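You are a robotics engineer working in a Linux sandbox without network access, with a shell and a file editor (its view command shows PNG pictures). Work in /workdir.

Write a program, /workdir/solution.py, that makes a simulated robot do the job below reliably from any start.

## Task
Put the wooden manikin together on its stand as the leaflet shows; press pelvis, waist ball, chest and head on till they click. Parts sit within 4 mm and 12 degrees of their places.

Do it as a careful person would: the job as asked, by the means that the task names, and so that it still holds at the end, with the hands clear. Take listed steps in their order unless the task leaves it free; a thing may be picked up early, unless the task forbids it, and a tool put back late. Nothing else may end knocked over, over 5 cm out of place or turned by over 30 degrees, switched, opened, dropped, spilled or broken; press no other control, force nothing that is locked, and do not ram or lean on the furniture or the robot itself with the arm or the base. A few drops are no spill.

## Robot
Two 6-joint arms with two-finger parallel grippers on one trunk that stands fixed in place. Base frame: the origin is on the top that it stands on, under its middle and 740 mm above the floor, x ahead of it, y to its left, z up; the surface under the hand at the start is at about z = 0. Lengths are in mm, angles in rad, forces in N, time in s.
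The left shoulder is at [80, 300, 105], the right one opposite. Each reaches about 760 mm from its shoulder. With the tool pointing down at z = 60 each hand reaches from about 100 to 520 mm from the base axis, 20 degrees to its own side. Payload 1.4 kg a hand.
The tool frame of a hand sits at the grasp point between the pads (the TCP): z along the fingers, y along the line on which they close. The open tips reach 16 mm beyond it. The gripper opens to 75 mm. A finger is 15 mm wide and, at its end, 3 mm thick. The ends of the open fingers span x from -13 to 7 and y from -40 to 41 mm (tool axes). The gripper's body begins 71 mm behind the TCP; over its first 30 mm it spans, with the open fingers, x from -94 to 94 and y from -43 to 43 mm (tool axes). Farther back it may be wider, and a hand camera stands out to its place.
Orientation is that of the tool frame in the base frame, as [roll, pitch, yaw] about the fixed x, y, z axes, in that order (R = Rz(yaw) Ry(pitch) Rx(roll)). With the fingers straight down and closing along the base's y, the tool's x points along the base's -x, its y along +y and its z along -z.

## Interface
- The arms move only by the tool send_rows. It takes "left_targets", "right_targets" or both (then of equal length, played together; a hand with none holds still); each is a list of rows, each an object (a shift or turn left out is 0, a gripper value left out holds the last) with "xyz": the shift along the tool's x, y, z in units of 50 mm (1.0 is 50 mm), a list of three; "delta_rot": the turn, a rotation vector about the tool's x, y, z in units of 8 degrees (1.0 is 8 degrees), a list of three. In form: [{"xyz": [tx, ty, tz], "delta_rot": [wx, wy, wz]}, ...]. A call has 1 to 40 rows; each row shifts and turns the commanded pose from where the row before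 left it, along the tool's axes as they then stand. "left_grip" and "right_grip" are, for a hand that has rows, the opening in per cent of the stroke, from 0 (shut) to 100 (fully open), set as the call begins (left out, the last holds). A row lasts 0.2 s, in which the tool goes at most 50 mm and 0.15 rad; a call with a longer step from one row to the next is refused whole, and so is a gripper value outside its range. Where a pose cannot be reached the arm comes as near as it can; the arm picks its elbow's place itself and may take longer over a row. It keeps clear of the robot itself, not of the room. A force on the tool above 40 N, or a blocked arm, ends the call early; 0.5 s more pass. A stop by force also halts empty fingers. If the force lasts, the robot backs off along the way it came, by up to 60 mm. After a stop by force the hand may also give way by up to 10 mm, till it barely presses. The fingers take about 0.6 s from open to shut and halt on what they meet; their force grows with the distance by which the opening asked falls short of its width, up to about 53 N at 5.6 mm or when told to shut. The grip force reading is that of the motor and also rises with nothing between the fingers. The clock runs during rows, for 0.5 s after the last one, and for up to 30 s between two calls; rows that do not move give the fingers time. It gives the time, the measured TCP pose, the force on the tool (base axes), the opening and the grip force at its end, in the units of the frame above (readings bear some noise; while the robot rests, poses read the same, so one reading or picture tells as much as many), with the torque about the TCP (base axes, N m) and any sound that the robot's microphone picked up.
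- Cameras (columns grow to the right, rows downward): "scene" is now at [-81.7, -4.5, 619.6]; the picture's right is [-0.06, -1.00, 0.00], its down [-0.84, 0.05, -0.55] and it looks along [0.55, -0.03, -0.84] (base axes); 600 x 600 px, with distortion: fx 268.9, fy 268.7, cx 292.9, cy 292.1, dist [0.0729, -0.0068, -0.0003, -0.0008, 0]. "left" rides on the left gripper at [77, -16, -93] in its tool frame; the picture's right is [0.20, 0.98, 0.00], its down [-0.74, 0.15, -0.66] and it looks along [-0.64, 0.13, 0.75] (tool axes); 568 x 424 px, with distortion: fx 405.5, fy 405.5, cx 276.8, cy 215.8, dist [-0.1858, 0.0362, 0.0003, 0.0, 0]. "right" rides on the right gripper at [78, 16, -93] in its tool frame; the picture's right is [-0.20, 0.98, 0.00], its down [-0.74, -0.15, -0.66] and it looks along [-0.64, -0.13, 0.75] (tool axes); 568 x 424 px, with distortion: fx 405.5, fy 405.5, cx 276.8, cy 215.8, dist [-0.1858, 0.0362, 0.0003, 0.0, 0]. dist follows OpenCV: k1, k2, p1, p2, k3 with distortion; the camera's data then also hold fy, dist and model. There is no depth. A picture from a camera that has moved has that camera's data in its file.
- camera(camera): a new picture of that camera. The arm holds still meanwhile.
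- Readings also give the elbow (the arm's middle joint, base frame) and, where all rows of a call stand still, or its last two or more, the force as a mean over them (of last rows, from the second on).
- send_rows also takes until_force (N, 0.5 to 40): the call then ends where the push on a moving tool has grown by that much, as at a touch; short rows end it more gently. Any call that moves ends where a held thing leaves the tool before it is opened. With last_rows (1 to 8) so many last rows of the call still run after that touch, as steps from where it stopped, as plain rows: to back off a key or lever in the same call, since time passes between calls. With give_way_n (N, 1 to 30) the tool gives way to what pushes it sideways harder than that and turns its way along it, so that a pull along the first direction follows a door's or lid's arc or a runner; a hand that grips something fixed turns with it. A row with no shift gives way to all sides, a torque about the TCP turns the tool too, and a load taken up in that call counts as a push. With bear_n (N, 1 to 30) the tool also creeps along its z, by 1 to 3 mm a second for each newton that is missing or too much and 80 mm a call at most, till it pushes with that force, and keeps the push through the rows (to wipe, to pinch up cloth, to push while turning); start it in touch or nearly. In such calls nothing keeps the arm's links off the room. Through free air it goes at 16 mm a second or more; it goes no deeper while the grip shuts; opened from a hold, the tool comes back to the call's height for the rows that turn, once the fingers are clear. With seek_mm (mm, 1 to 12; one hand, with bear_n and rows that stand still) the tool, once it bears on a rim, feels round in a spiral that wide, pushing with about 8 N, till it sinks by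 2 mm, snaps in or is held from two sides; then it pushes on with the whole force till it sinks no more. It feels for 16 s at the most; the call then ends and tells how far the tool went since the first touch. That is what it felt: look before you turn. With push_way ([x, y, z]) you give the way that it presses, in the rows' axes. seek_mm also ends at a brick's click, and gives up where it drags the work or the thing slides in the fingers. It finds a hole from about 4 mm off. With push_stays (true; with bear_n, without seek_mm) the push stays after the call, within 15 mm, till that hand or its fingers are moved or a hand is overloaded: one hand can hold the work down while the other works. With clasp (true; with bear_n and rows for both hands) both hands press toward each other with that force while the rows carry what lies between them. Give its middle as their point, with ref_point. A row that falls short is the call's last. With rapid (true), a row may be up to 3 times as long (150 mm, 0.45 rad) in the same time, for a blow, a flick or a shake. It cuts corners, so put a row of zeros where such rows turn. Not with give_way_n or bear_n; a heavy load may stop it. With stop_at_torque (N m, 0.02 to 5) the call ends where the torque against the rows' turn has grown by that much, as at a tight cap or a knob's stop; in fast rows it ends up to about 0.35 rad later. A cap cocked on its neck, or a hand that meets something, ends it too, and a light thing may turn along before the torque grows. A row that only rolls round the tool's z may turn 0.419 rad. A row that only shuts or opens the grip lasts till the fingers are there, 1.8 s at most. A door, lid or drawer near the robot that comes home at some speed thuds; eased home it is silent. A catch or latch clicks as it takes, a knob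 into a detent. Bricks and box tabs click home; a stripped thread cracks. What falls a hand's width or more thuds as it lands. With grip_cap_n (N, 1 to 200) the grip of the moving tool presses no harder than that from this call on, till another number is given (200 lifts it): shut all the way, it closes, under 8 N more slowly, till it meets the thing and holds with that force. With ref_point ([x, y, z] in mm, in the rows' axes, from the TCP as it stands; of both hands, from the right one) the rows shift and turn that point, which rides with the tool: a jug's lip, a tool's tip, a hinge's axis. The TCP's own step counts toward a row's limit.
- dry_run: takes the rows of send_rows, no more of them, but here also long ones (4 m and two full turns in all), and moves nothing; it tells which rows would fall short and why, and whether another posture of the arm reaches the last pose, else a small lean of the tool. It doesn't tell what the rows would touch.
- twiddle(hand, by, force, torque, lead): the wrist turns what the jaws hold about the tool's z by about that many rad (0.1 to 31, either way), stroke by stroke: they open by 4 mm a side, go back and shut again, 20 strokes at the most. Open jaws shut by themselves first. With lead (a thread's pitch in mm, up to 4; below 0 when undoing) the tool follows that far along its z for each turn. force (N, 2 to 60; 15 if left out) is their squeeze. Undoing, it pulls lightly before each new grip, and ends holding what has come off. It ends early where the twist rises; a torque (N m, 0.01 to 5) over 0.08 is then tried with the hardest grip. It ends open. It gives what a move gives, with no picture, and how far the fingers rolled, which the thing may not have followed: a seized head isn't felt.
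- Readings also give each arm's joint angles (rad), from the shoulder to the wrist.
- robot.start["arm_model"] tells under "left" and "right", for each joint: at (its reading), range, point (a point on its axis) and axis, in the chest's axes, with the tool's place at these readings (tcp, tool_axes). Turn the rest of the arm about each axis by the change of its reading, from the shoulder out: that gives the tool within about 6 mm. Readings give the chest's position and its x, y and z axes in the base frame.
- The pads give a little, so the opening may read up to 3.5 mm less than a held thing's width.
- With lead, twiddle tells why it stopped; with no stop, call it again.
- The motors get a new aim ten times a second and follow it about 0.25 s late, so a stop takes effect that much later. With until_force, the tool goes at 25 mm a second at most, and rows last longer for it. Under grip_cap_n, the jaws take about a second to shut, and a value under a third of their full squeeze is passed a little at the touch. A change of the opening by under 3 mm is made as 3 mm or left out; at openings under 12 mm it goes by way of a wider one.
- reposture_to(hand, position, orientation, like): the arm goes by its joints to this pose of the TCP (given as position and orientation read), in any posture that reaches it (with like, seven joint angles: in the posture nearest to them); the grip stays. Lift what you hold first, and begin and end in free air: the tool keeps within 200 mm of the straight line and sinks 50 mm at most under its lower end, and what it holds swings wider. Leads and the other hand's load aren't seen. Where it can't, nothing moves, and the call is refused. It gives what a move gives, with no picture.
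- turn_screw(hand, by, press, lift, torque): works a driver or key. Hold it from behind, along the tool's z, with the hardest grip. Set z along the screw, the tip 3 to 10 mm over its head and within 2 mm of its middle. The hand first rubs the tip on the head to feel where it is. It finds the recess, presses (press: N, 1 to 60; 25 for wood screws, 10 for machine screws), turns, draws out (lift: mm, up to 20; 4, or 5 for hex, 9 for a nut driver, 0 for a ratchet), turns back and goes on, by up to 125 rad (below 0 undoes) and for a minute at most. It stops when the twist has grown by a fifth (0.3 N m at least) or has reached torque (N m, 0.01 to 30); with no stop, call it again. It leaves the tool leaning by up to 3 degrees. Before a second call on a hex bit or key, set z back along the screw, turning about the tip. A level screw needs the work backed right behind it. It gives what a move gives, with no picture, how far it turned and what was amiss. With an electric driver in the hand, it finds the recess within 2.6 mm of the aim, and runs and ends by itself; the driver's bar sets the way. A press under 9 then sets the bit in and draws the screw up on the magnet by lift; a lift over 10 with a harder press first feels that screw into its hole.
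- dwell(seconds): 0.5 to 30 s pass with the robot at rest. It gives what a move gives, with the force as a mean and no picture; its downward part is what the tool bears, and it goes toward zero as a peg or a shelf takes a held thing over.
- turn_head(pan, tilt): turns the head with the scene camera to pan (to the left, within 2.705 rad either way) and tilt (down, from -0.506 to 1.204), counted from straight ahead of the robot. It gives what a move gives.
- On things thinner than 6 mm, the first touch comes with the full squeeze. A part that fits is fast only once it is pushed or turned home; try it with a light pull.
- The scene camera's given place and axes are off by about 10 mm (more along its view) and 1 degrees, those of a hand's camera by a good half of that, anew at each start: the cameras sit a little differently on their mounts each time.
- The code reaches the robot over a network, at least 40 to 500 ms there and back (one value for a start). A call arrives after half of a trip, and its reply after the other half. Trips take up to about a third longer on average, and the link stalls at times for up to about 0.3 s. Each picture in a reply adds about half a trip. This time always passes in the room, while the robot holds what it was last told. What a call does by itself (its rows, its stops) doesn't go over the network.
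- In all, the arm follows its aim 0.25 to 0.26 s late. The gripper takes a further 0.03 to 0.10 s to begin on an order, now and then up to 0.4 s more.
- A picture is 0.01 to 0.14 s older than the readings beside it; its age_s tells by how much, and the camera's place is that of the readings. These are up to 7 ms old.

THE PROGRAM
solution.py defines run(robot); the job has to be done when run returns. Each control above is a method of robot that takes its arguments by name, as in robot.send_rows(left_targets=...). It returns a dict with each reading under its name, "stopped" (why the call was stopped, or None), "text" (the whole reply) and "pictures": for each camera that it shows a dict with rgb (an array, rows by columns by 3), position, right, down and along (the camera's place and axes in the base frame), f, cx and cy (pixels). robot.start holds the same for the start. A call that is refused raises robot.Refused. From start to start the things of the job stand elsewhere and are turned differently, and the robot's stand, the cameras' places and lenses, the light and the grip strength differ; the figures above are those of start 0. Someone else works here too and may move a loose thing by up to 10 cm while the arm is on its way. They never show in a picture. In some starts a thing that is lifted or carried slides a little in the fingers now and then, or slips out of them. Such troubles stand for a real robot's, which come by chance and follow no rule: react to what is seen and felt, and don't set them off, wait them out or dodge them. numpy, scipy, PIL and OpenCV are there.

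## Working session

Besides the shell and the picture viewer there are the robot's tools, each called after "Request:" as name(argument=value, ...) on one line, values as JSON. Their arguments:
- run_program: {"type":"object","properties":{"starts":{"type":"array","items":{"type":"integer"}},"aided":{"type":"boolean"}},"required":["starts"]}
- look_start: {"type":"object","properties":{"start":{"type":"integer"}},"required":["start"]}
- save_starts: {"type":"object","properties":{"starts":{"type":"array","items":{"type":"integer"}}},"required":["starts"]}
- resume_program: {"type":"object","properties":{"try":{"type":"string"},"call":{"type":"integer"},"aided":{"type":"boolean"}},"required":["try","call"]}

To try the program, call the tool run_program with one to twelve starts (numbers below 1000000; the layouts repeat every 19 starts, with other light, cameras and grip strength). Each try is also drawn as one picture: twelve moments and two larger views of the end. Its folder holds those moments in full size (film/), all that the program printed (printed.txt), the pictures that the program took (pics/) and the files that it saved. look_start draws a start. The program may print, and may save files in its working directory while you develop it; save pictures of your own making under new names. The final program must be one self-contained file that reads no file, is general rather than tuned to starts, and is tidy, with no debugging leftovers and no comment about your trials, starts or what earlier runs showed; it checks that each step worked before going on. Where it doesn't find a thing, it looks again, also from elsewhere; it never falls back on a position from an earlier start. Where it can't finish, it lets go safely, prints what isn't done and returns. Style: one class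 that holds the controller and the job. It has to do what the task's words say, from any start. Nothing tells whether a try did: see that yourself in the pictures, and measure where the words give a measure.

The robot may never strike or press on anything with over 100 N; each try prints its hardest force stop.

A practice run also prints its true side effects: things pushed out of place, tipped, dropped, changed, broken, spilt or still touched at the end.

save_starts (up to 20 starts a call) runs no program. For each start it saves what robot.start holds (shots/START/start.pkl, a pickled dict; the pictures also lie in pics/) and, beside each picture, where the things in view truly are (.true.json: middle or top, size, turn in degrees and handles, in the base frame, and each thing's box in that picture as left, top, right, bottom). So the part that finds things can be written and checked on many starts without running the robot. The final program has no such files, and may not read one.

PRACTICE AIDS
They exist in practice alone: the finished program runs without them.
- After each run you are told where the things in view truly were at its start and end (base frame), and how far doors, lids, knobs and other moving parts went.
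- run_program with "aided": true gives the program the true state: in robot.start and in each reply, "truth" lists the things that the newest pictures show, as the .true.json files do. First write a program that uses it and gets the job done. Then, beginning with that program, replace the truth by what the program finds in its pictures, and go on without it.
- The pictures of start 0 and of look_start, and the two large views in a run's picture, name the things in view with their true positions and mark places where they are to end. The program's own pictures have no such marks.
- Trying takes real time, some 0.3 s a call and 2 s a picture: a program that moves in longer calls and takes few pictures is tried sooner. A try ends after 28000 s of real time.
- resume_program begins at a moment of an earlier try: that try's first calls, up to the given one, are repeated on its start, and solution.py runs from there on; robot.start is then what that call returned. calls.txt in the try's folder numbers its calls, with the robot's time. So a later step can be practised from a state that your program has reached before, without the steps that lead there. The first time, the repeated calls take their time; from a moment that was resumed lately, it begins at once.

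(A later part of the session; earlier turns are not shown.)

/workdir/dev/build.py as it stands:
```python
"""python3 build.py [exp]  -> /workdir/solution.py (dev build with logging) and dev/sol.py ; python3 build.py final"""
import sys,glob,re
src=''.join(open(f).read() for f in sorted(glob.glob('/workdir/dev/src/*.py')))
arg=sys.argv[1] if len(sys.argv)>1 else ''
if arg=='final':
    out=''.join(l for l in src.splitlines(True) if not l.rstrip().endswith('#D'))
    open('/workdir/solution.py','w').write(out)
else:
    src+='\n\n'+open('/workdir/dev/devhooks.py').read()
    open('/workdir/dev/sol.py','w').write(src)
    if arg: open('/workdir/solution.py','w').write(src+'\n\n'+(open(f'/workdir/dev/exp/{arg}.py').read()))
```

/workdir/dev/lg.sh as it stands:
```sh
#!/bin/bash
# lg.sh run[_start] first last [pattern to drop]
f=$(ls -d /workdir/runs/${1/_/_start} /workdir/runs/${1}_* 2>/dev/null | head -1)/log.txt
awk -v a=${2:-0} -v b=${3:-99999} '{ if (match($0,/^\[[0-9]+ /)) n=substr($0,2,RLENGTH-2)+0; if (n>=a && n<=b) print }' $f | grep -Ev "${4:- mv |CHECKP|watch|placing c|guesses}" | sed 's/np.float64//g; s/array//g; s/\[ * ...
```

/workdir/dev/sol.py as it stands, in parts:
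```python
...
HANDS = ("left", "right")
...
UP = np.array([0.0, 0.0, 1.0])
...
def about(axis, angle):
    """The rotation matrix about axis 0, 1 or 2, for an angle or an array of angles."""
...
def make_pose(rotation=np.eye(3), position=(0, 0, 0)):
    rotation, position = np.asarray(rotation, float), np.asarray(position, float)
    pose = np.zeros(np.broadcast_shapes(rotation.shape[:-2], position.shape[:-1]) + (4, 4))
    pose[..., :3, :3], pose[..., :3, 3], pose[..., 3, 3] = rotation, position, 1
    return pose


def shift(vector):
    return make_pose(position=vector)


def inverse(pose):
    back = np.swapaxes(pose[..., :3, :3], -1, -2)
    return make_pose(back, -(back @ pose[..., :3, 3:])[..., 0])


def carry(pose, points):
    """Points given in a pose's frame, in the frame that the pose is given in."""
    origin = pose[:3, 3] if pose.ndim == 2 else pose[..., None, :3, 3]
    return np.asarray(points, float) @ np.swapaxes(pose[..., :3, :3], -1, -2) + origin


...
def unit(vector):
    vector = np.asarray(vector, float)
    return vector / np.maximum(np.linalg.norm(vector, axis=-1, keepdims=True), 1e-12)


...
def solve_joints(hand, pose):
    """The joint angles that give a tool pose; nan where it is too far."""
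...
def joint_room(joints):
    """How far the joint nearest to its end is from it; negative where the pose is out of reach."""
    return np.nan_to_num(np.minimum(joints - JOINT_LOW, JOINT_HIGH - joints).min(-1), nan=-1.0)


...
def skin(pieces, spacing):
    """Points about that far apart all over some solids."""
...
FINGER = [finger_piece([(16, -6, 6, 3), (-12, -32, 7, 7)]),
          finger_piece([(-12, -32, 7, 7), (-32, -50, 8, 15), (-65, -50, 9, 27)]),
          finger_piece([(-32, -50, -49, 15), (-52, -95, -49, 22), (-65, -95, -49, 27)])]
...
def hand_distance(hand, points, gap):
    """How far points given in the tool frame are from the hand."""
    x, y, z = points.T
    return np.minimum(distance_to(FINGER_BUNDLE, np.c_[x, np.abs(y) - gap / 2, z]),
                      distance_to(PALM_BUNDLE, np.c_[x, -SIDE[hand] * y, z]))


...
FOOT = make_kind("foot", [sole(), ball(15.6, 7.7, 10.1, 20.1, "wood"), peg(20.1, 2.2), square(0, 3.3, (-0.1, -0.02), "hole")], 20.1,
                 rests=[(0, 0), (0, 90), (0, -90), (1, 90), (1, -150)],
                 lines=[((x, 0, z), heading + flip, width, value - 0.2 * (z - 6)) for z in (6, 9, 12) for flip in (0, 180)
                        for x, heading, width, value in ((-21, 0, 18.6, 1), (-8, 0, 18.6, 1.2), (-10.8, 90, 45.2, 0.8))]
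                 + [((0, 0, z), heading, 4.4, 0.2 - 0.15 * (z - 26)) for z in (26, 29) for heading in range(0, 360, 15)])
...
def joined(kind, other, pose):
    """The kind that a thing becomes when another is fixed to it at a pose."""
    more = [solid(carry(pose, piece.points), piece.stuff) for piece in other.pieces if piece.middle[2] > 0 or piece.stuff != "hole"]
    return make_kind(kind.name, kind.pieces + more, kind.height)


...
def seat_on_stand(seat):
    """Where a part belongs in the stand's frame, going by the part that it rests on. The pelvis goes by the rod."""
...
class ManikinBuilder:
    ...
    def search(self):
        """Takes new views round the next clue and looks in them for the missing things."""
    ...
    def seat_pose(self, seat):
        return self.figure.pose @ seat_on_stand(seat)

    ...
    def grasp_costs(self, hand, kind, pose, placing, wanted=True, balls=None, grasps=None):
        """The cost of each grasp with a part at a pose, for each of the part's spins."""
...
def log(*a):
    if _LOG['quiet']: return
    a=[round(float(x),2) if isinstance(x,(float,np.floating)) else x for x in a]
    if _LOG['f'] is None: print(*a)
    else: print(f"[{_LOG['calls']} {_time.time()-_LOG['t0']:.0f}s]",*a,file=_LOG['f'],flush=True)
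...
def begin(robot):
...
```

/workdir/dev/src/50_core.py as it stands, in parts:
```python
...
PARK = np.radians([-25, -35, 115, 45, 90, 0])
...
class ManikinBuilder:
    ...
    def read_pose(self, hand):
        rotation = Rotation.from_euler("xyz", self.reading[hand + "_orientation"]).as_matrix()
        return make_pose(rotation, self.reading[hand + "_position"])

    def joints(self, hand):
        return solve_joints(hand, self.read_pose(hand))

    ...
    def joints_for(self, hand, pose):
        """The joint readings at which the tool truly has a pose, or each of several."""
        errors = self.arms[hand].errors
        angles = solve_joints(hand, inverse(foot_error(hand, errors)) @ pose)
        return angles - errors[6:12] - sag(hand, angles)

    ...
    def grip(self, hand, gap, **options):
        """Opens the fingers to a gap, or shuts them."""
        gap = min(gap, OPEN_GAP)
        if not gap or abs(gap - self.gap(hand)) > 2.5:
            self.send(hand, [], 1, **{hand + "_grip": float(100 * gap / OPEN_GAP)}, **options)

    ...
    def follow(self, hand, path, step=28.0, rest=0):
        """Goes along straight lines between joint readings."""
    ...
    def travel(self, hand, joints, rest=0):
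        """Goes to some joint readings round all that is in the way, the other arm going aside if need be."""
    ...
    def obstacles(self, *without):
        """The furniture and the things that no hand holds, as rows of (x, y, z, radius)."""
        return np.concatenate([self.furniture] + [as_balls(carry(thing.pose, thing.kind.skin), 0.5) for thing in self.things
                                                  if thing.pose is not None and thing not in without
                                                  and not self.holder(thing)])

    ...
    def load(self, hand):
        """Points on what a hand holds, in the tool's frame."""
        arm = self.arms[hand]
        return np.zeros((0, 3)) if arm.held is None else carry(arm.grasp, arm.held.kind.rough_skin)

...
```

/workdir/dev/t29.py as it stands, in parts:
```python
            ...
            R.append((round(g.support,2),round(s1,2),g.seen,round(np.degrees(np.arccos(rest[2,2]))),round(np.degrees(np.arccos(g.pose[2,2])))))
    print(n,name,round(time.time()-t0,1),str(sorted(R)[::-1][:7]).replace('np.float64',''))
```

```bash
cd /workdir/dev; cat > exp/meet.py <<'E'
def run(robot):
    b=begin(robot); b.figure=None
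    for hand in HANDS:
        b.follow(hand, [b.joints(hand) - (0, 0.35, 0, 0, 0, 0)]); b.travel(hand, PARK)
    def frame(z,x):
        z=unit(z); y=unit(np.cross(z,x)); return np.c_[np.cross(y,z),y,z]
    P=np.array([300,0,260.])
    L=make_pose(frame((0.3,-1,-0.2),(0,0,-1)),P)
    b.travel('left',b.joints_for('left',L),rest=2); b.grip('left',18)
    L=b.read_pose('left')
    for gap in (30,):
      b.grip('right',gap)
      for name,z,roll,off in (('face',(0.3,1,-0.2),0,(0,0,0)),('roll90',(0.3,1,-0.2),1.5,(0,0,0)),('above',(0.3,1,-0.2),0,(0,0,30)),('ahead',(0.3,1,-0.2),0,(30,0,0))):
        R=make_pose(frame(z,(0,0,-1))@about(2,roll),P+off)
        b.follow('right',[b.joints_for('right',R@shift(UP*-110))],rest=2)
        rows=[{'xyz':[0,0,0.1]}]*30
        r=robot.dry_run(right_targets=rows)
        log(name,gap,'DRY',r['text'][:400].replace('\n',' | '))
        pts=skin(FINGER,3); 
        def dist(T):
            f=pts+(0,gap/2,0); f=np.r_[f,f*(1,-1,1)]
            return hand_distance('left',carry(inverse(L)@T,f),18).min()
        log('   model room by row',np.array([dist(b.arms['right'].aim@shift(UP*5*k)) for k in range(8,31,2)]).round())
E
python3 build.py meet
```

```text
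(no output)
```

Request:
run_program(starts=[0])

```text
start 0: the program crashed; ended at 8 s after 5 calls; force stops 0; side effects: none; picture: runs/029_start0/film.png
truly, at the start (base frame, mm): manikin foot middle [224.0, 218.0, 25.0], turned 157.0 degrees; manikin shin middle [381.0, 49.0, 44.0], turned -43.0 degrees; manikin thigh middle [231.0, 35.0, 46.0], turned -99.0 degrees; manikin foot middle [468.0, 127.0, 25.0], turned -140.0 degrees; manikin shin middle [215.0, 95.0, 44.0], turned -165.0 degrees; manikin thigh middle [221.0, -139.0, 46.0], turned 63.0 degrees; manikin arm middle [425.0, 211.0, 88.0], turned 90.0 degrees; manikin arm middle [425.0, -281.0, 88.0], turned -90.0 degrees; manikin pelvis middle [148.0, -69.0, 21.0], turned -13.0 degrees; manikin waist ball middle [307.0, -177.0, 26.0], turned -152.0 degrees; manikin chest middle [440.0, -23.0, 27.0], turned 173.0 degrees; manikin head middle [196.0, -292.0, 17.0], turned -118.0 degrees; folded orange t-shirt middle [335.0, 432.0, 31.0], turned -89.0 degrees; folded orange t-shirt middle [343.0, 437.0, 10.0], turned -91.0 degrees; blue towel middle [329.0, -541.0, 27.0], its own corners [[376.0, -579.0, 7.0], [429.0, -474.0, 9.0], [271.0, -449.0, 7.0], [244.0, -633.0, 50.0]], 24% lying open; white tray middle [370.0, -540.0, 13.0], turned -90.0 degrees
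truly, at the end (base frame, mm): manikin foot middle [224.0, 218.0, 25.0], turned 157.0 degrees; manikin shin middle [381.0, 49.0, 44.0], turned -43.0 degrees; manikin thigh middle [231.0, 35.0, 46.0], turned -99.0 degrees; manikin foot middle [468.0, 127.0, 25.0], turned -140.0 degrees; manikin shin middle [215.0, 95.0, 44.0], turned -165.0 degrees; manikin thigh middle [221.0, -139.0, 46.0], turned 63.0 degrees; manikin arm middle [425.0, 211.0, 88.0], turned 90.0 degrees; manikin arm middle [425.0, -281.0, 88.0], turned -90.0 degrees; manikin pelvis middle [148.0, -69.0, 21.0], turned -13.0 degrees; manikin waist ball middle [307.0, -177.0, 26.0], turned -152.0 degrees; manikin chest middle [440.0, -23.0, 27.0], turned 173.0 degrees; manikin head middle [196.0, -292.0, 17.0], turned -118.0 degrees; folded orange t-shirt middle [335.0, 432.0, 31.0], turned -89.0 degrees; blue towel middle [329.0, -541.0, 27.0], its own corners [[376.0, -579.0, 7.0], [429.0, -474.0, 9.0], [271.0, -449.0, 7.0], [244.0, -633.0, 50.0]], 24% lying open; folded orange t-shirt middle [343.0, 437.0, 10.0], turned -91.0 degrees; white tray middle [370.0, -540.0, 13.0], turned -90.0 degrees
Traceback (most recent call last):
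  File "solution.py", line 1949, in run
    b.travel('left',b.joints_for('left',L),rest=2); b.grip('left',18)
    ~~~~~~~~^^^^^^^^^^^^^^^^^^^^^^^^^^^^^^^^^^^^^^
  File "solution.py", line 1006, in travel
    raise Setback(f"the {hand} arm finds no clear way")
RuntimeError: the left arm finds no clear way
```

```bash
cd /workdir/dev; W=520 ./lg.sh 029 0 999 ' mv '
```

```text
(no output)
```

```bash
cd /workdir/dev; export OMP_NUM_THREADS=1; sed -i "s/P=np.array(\[300,0,260.\])/P=np.array([300,0,310.])/; s/b.travel('left',b.joints_for('left',L),rest=2)/b.follow('left',[b.joints_for('left',L)],rest=2)/; s/(0.3,-1,-0.2)/(0.45,-1,-0.1)/; s/(0.3,1,-0.2)/(0.45,1,-0.1)/g" exp/meet.py; python3 build.py meet; python3 - <<'E'
from off import *
def frame(z,x):
    z=unit(z); y=unit(np.cross(z,x)); return np.c_[np.cross(y,z),y,z]
P=np.array([300,0,310.])
print(np.degrees(solve_joints('left',make_pose(frame((0.45,-1,-0.1),(0,0,-1)),P))))
for roll in (0,1.5,-1.5):
  for s in (-110,0,40):
    q=solve_joints('right',make_pose(frame((0.45,1,-0.1),(0,0,-1))@about(2,roll),P)@shift(UP*s)); print(roll,s,np.degrees(q),joint_room(q))
E
```

```text
[ 41.32 -25.22 121.58  -0.64  65.65  -2.37]
0 -110 [ 22.3  -45.14 126.3   16.    46.75  -4.92] 0.7481264311711502
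0 0 [ 41.32 -25.22 121.58  -0.64  65.65  -2.37] 0.9319452078058381
0 40 [ 44.84 -17.04 117.38  -4.76  69.16  -1.99] 1.0053758115025895
1.5 -110 [ 10.64 -40.45 134.17   5.34  35.2   78.52] 0.5794125057703982
1.5 0 [ 31.75 -21.28 128.38 -10.82  56.13  82.44] 0.6202364104567266
1.5 40 [ 36.26 -13.28 123.79 -14.53  60.62  83.  ] 0.610366328566573
-1.5 -110 [ 37.71 -55.73 138.06  13.57  62.07 -88.72] 0.5106262026594655
-1.5 0 [ 51.7  -30.17 133.5   -7.96  75.98 -87.25] 0.5362326509353341
-1.5 40 [ 53.9  -20.63 129.08 -13.13  78.18 -87.04] 0.539908396196439
```

Request:
run_program(starts=[0])

```text
start 0: the program ran to its end; ended at 27 s after 15 calls; force stops 0; side effects: none; picture: runs/030_start0/film.png
truly, at the start (base frame, mm): manikin foot middle [224.0, 218.0, 25.0], turned 157.0 degrees; manikin shin middle [381.0, 49.0, 44.0], turned -43.0 degrees; manikin thigh middle [231.0, 35.0, 46.0], turned -99.0 degrees; manikin foot middle [468.0, 127.0, 25.0], turned -140.0 degrees; manikin shin middle [215.0, 95.0, 44.0], turned -165.0 degrees; manikin thigh middle [221.0, -139.0, 46.0], turned 63.0 degrees; manikin arm middle [425.0, 211.0, 88.0], turned 90.0 degrees; manikin arm middle [425.0, -281.0, 88.0], turned -90.0 degrees; manikin pelvis middle [148.0, -69.0, 21.0], turned -13.0 degrees; manikin waist ball middle [307.0, -177.0, 26.0], turned -152.0 degrees; manikin chest middle [440.0, -23.0, 27.0], turned 173.0 degrees; manikin head middle [196.0, -292.0, 17.0], turned -118.0 degrees; folded orange t-shirt middle [335.0, 432.0, 31.0], turned -89.0 degrees; folded orange t-shirt middle [343.0, 437.0, 10.0], turned -91.0 degrees; blue towel middle [329.0, -541.0, 27.0], its own corners [[376.0, -579.0, 7.0], [429.0, -474.0,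 9.0], [271.0, -449.0, 7.0], [244.0, -633.0, 50.0]], 24% lying open; white tray middle [370.0, -540.0, 13.0], turned -90.0 degrees
truly, at the end (base frame, mm): manikin foot middle [224.0, 218.0, 25.0], turned 157.0 degrees; manikin shin middle [381.0, 49.0, 44.0], turned -43.0 degrees; manikin thigh middle [231.0, 35.0, 46.0], turned -99.0 degrees; manikin foot middle [468.0, 127.0, 25.0], turned -140.0 degrees; manikin shin middle [215.0, 95.0, 44.0], turned -165.0 degrees; manikin thigh middle [221.0, -139.0, 46.0], turned 63.0 degrees; manikin arm middle [425.0, 211.0, 88.0], turned 90.0 degrees; manikin arm middle [425.0, -281.0, 88.0], turned -90.0 degrees; manikin pelvis middle [148.0, -69.0, 21.0], turned -13.0 degrees; manikin waist ball middle [307.0, -177.0, 26.0], turned -152.0 degrees; manikin chest middle [440.0, -23.0, 27.0], turned 173.0 degrees; manikin head middle [196.0, -292.0, 17.0], turned -118.0 degrees; manikin stand middle [335.0, -40.0, 94.0], turned -90.0 degrees; manikin kit board middle [460.0, -40.0, 72.0], turned -90.0 degrees; manikin leaflet middle [607.0, -40.0, 142.0], turned -90.0 degrees
```

```bash
cd /workdir/dev; W=520 ./lg.sh 030 0 999 ' mv '
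```

```text
[8 12s] face 30 DRY every row is in reach
[8 12s] model room by row [29. 23. 16. 10. 5. -3. -4. -5. -6. -9. -10. -10.]
[9 14s] roll90 30 DRY every row is in reach
[9 14s] model room by row [27. 20. 12. 6. 0. -2. -2. -3. -6. -6. -7. -7.]
[10 16s] above 30 DRY every row is in reach
[10 16s] model room by row [38. 30. 22. 13. 5. -3. -5. -5. -5. -9. -10. -11.]
[11 17s] ahead 30 DRY every row is in reach
[11 17s] model room by row [17. 10. 4. 2. 1. -2. -3. -3. -3. -3. -4. -4.]
```

```bash
cd /workdir/dev; W=170 ./lg.sh 027_14 136 160 'CHECKP|watch|placing c|guesses|  down' | head -36; grep -h "grip_cap_n': 30" /workdir/runs/027_start*/log.txt | grep -c "gap 0.0";  grep -h "grip_cap_n': 30" /workdir/runs/027_start*/log.txt | grep -c "gap [34]\.[0-9] "
```

```text
[136 376s] LEFT left foot [-0.35 0.18 -0.06 -0.46 0.27 -1.57] 0.63 121 False
[136 379s] PLAN foot left 4.07 [478.43 19.95 9.05] [331.88 199.36 9. ] [-10.47 0. 19.61] [0.31 0. -0.95]
[137 381s] mv l 1 {'left_grip': 44.8} at [331.9 11.5 85.5] lag [-0.1 -1.5 -2. ] F [0.9, -1.9, 0.2] gap 33.8 0.1 
[138 384s] mv l 23 at [456.1 17.5 63.8] lag [-0.9 0.5 -3.1] F [1.7, -1.8, 0.7] gap 33.8 0.0 
[139 385s] recheck foot [0.23 -0.14 -0.23 -0.01 0.21 -1.36] 0.46 86
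[140 386s] mv l 3 at [459.9 16.5 48.7] lag [-2.3 -0.9 1.2] F [-2.0, 1.3, 0.4] gap 33.8 0.1 
[141 387s] mv l 5 at [466.1 18.2 30.4] lag [-1.8 0.7 1.8] F [-1.7, 0.6, 0.2] gap 33.8 0.0 
[142 388s] mv l 2 at [466.8 18.7 28.8] lag [-2.8 0.9 1.6] F [-2.4, 1.3, -0.1] gap 33.8 0.0 
[143 390s] mv l 1 {'left_grip': 0.0, 'grip_cap_n': 30.0} at [468.1 18.3 27.7] lag [-1.6 0.4 0.4] F [7.6, -4.5, 2.7] gap 18.2 31.8 
[144 393s] mv l 8 at [468.5 18. 56.5] lag [-1.1 0.1 -0.8] F [-1.0, 0.7, -0.3] gap 18.2 31.4 
[145 394s] in hand [-5.83 -0.96 0.56 -2.49 9.46 -0.12] 0.54 75
[146 405s] mv l 17 at [330. 208. 57.7] lag [-1.4 1. 1.5] F [0.8, 0.1, 0.5] gap 18.2 31.2 
[147 406s] in hand [0.25 -0.06 0.56 -2.06 -1.47 -0.3 ] 0.67 75
[148 408s] mv l 6 at [330.2 208.4 32.3] lag [-1.6 1. 1.2] F [0.8, 0.0, 1.6] gap 18.2 31.2 
[149 409s] mv l 2 at [330.2 207.4 31.2] lag [-2.5 1.1 1.1] F [-1.2, 1.3, 0.3] gap 18.2 31.1 
[150 413s] mv l 9 at [330.9 207.1 29.9] lag [-1.8 0.9 8.9] F [-1.0, 0.2, 7.2] gap 18.2 31.2 
[151 416s] mv l 2 at [331.3 207.3 30. ] lag [0.3 0.5 -0. ] F [0.0, -1.1, 0.1] gap 18.2 31.1 
[152 418s] mv l 1 {'left_grip': 35.6} at [331.1 207.4 29.5] lag [0.2 0.8 -0.5] F [1.5, -0.9, 1.4] gap 27.1 0.1 
[153 419s] mv l 9 at [321.3 222.3 68. ] lag [-0.8 1. -2. ] F [0.0, -1.1, -1.1] gap 27.1 0.0 
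[154 420s] recheck foot [1.67 -2.77 0.95 0.7 0.23 -0.81] 0.56 83
[154 420s] PLAN foot right 1.8 [336.8 198.26 9.95] [337.8 -67.22 26.83] [-4.45 -7.71 32.47] [0.4 0.7 -0.59]
[155 421s] mv r 1 {'right_grip': 25.9} at [276.6 -95. 73.4] lag [0.6 0.1 0.5] F [-0.3, -1.5, 1.3] gap 19.8 0.1 
[156 424s] mv l 17 at [311.7 414.1 266.4] lag [-0.4 0.5 1. ] F [0.7, -0.3, 0.1] gap 27.1 0.0 
[156 424s] SETBACK the right arm finds no clear way
[156 424s] PLAN foot right 2.63 [336.8 198.26 9.95] [337.8 -67.22 26.83] [-2.3 -8.6 32.47] [0.21 0.78 -0.59]
[157 429s] mv r 24 at [299. 188.5 73.9] lag [1.1 1.6 8.1] F [0.3, -0.3, 1.1] gap 19.8 0.1 
[158 430s] recheck foot [-1.23 -0.42 -0.89 0.01 0.43 1.42] 0.64 99
[159 431s] mv r 2 at [310.1 191.6 60.5] lag [-0.8 0.2 7. ] F [0.0, -0.7, 1.6] gap 19.8 0.1 
[160 432s] mv r 5 at [325.1 193.5 44.4] lag [-1.2 -2.3 2.6] F [-1.1, -3.0, 0.5] gap 19.8 0.1 
3
7
```

```bash
cd /workdir/dev; for r in 2 14 17; do grep -B2 -A2 "grip_cap_n': 30.*gap 0.0" /workdir/runs/027_start$r/log.txt | tr -s ' ' | sed 's/\[ */[/g' | cut -c1-170; done; python3 - <<'E'
import re,glob,numpy as np
np.set_printoptions(precision=1,suppress=True,linewidth=200)
D=[]
for f in glob.glob('/workdir/runs/027_start*/log.txt'):
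    L=open(f).read().split('\n')
    for a,b in zip(L,L[1:]):
        if "grip_cap_n': 30" in b and ' at ' in a:
            g=lambda s,k:np.array(re.search(k+r' \[(.*?)\]',s).group(1).split(),float)
            D.append(g(b,'at')-g(a,'at'))
D=np.array(D); print(len(D),D.mean(0),D.std(0),np.abs(D).max(0))
E
```

```text
[61 168s] mv l 5 at [394.2 72. 42.5] lag [-2.2 1.7 -0.3] F [-2.3, 0.7, 0.8] gap 19.9 0.1 
[62 169s] mv l 2 at [395.9 71. 42.7] lag [-2.2 1.9 -0.4] F [-1.3, 1.0, -0.5] gap 19.9 0.2 
[63 170s] mv l 1 {'left_grip': 0.0, 'grip_cap_n': 30.0} at [398.4 69.1 45.9] lag [-0.2 -0.7 3. ] F [4.2, -1.2, 1.1] gap 0.0 43.3 
[64 172s] mv l 8 at [397.3 69.6 69.1] lag [-1.1 0. -3.8] F [0.6, -0.2, -1.3] gap 0.0 43.3 
[65 173s] guesses [0.07 0.04 0.02 0.01 0.02 0.01 0.02]
--
[146 406s] mv l 5 at [334.7 -49.7 45.7] lag [0.7 0.8 3.6] F [0.1, 0.1, 1.1] gap 18.9 0.0 
[147 407s] mv l 2 at [333.9 -51.1 43.3] lag [0.8 0.3 3.8] F [5.2, -1.0, 1.1] gap 18.9 0.1 
[148 409s] mv l 1 {'left_grip': 0.0, 'grip_cap_n': 30.0} at [334.3 -51.3 40.4] lag [1.1 0. 0.9] F [0.2, -0.2, -0.1] gap 0.0 32.2 
[149 410s] mv l 8 at [332.3 -50.5 63.7] lag [-0.9 0.6 -5.6] F [-0.3, -1.2, -1.2] gap 0.0 31.7 
[150 411s] guesses [0.09 0.06 0.06 0.06 0.05 0.04 0.05]
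[160 432s] mv r 5 at [325.1 193.5 44.4] lag [-1.2 -2.3 2.6] F [-1.1, -3.0, 0.5] gap 19.8 0.1 
[161 433s] mv r 2 at [326.3 195. 41.4] lag [-1.5 -2.2 1.6] F [-0.8, -2.9, -0.5] gap 19.8 0.1 
[162 434s] mv r 1 {'right_grip': 0.0, 'grip_cap_n': 30.0} at [327.2 197.2 42.9] lag [-0.7 0. 3.2] F [0.2, 5.3, -0.3] gap 0.0 33.1 
[163 435s] mv r 8 at [327. 197.2 63.4] lag [-0.9 0.2 -6.3] F [-0.3, -0.3, -0.9] gap 0.0 33.1 
[164 436s] guesses [0.14 0.1 0.08 0.01 0.1 0.1 0.17]
45 [ 0.3 -0.  -0.2] [0.7 1.  1.2] [2.5 2.7 3.2]
```

```bash
cd /workdir/dev; export OMP_NUM_THREADS=1 OPENBLAS_NUM_THREADS=1; python3 build.py main; cat > t34.py <<'E'
from t31 import *
for n in (0,2,9):
  b,_=load(f'/workdir/tmp/lay_{n}.pkl'); b.things=b.things[:5]; g=FOOT.grasps
  for s in b.seats[:2]:
    goal=b.seat_pose(s); balls=b.obstacles()
    for h in HANDS:
        c=b.grasp_costs(h,FOOT,goal,True,balls=balls)[:,0]; k=np.nonzero(np.isfinite(c))[0]; D={}
        for i in k:
            T=g.poses[i]; D.setdefault(round(g.widths[i]),[]).append((round(c[i],1),round(np.degrees(np.arctan2(-T[2,2],T[0,2]))) if g.widths[i]<20 else round(np.degrees(np.arccos(-T[2,2])))))
        print(n,s.name,h,{w:(len(v),min(v)[0],min(v)[1],(min(a for _,a in v),max(a for _,a in v))) for w,v in D.items()})
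    s.pose=seat_on_stand(s); b.figure.kind=joined(b.figure.kind,s.kind,s.pose)
E
python3 t34.py | sed 's/np.float64//g'
```

```text
0 left foot left {19: (2, (1.4), 36, (36, 36)), 45: (2, (1.5), 48, (48, 48)), 4: (40, (0.0), 49, (30, 131))}
0 left foot right {45: (6, (3.9), 0, (0, 6)), 19: (1, (1.5), 36, (36, 36)), 4: (23, (0.2), 31, (30, 90))}
0 right foot left {19: (1, (1.5), 36, (36, 36)), 4: (8, (0.7), 31, (30, 67))}
0 right foot right {19: (1, (1.6), 36, (36, 36)), 45: (1, (7.0), 42, (42, 42)), 4: (40, (0.1), 66, (30, 125))}
2 left foot left {19: (3, (6.9), 72, (72, 72)), 45: (2, (1.6), 48, (48, 48)), 4: (41, (0.1), 49, (31, 134))}
2 left foot right {45: (5, (3.8), 0, (0, 6)), 4: (12, (5.2), 90, (58, 90))}
2 right foot left {45: (6, (5.0), 0, (0, 6)), 4: (9, (5.8), 90, (58, 90))}
2 right foot right {19: (9, (5.6), 84, (72, 84)), 4: (38, (0.0), 90, (34, 134))}
9 left foot left {19: (18, (1.5), 36, (36, 72)), 45: (2, (1.6), 48, (48, 48)), 4: (34, (0.1), 49, (30, 131))}
9 left foot right {45: (16, (3.5), 0, (0, 30)), 19: (1, (1.4), 36, (36, 36)), 4: (57, (0.2), 31, (30, 102))}
9 right foot left {}
9 right foot right {19: (1, (1.6), 36, (36, 36)), 45: (4, (6.0), 42, (30, 42)), 4: (49, (0.1), 66, (30, 107))}
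```

```bash
cd /workdir/runs; ls 027_start2/s_00[56]* 027_start14/s_01[56]*; W=150 ../dev/lg.sh 027_2 56 66 'CHECKP|watch|placing c|guesses|  down|blob|kit|calib' | tail -9; python3 - <<'E'
import cv2,numpy as np,glob
F=[glob.glob(p)[0] for p in ('027_start2/s_0059*','027_start2/s_0065*','027_start14/s_0158*','027_start14/s_0164*')]
cv2.imwrite('/workdir/tmp/a.png',np.hstack([cv2.resize(cv2.imread(f)[:,:400],(330,330)) for f in F]))
E
```

```text
027_start14/s_0154_re.jpg
027_start14/s_0158_re.jpg
027_start14/s_0164_held.jpg
027_start14/s_0169_held.jpg
027_start2/s_0059_re.jpg
027_start2/s_0065_held.jpg
027_start2/s_0069_held.jpg
[58 165s] mv l 22 at [368.2 89.1 72.6] lag [-1.2 1.8 2.9] F [0.1, 0.6, 0.8] gap 19.9 0.1 
[59 166s] recheck foot [1.52 -0.35 -0.26 1.02 1.36 -0.91] 0.51 105
[60 167s] mv l 3 at [381.4 80.7 56.1] lag [-2.9 2.6 -0.6] F [-3.8, 1.4, 0.3] gap 19.9 0.0 
[61 168s] mv l 5 at [394.2 72. 42.5] lag [-2.2 1.7 -0.3] F [-2.3, 0.7, 0.8] gap 19.9 0.1 
[62 169s] mv l 2 at [395.9 71. 42.7] lag [-2.2 1.9 -0.4] F [-1.3, 1.0, -0.5] gap 19.9 0.2 
[63 170s] mv l 1 {'left_grip': 0.0, 'grip_cap_n': 30.0} at [398.4 69.1 45.9] lag [-0.2 -0.7 3. ] F [4.2, -1.2, 1.1] gap 0.0 43.3 
[64 172s] mv l 8 at [397.3 69.6 69.1] lag [-1.1 0. -3.8] F [0.6, -0.2, -1.3] gap 0.0 43.3 
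[65 173s] in hand [0.51 -0.43 2.78 -0.19 -0.05 0.02] 0.04 104
[66 177s] mv l 17 at [270.6 38.1 86.3] lag [-0.8 0.3 2.2] F [0.6, 0.5, 0.7] gap 0.0 43.9 
```

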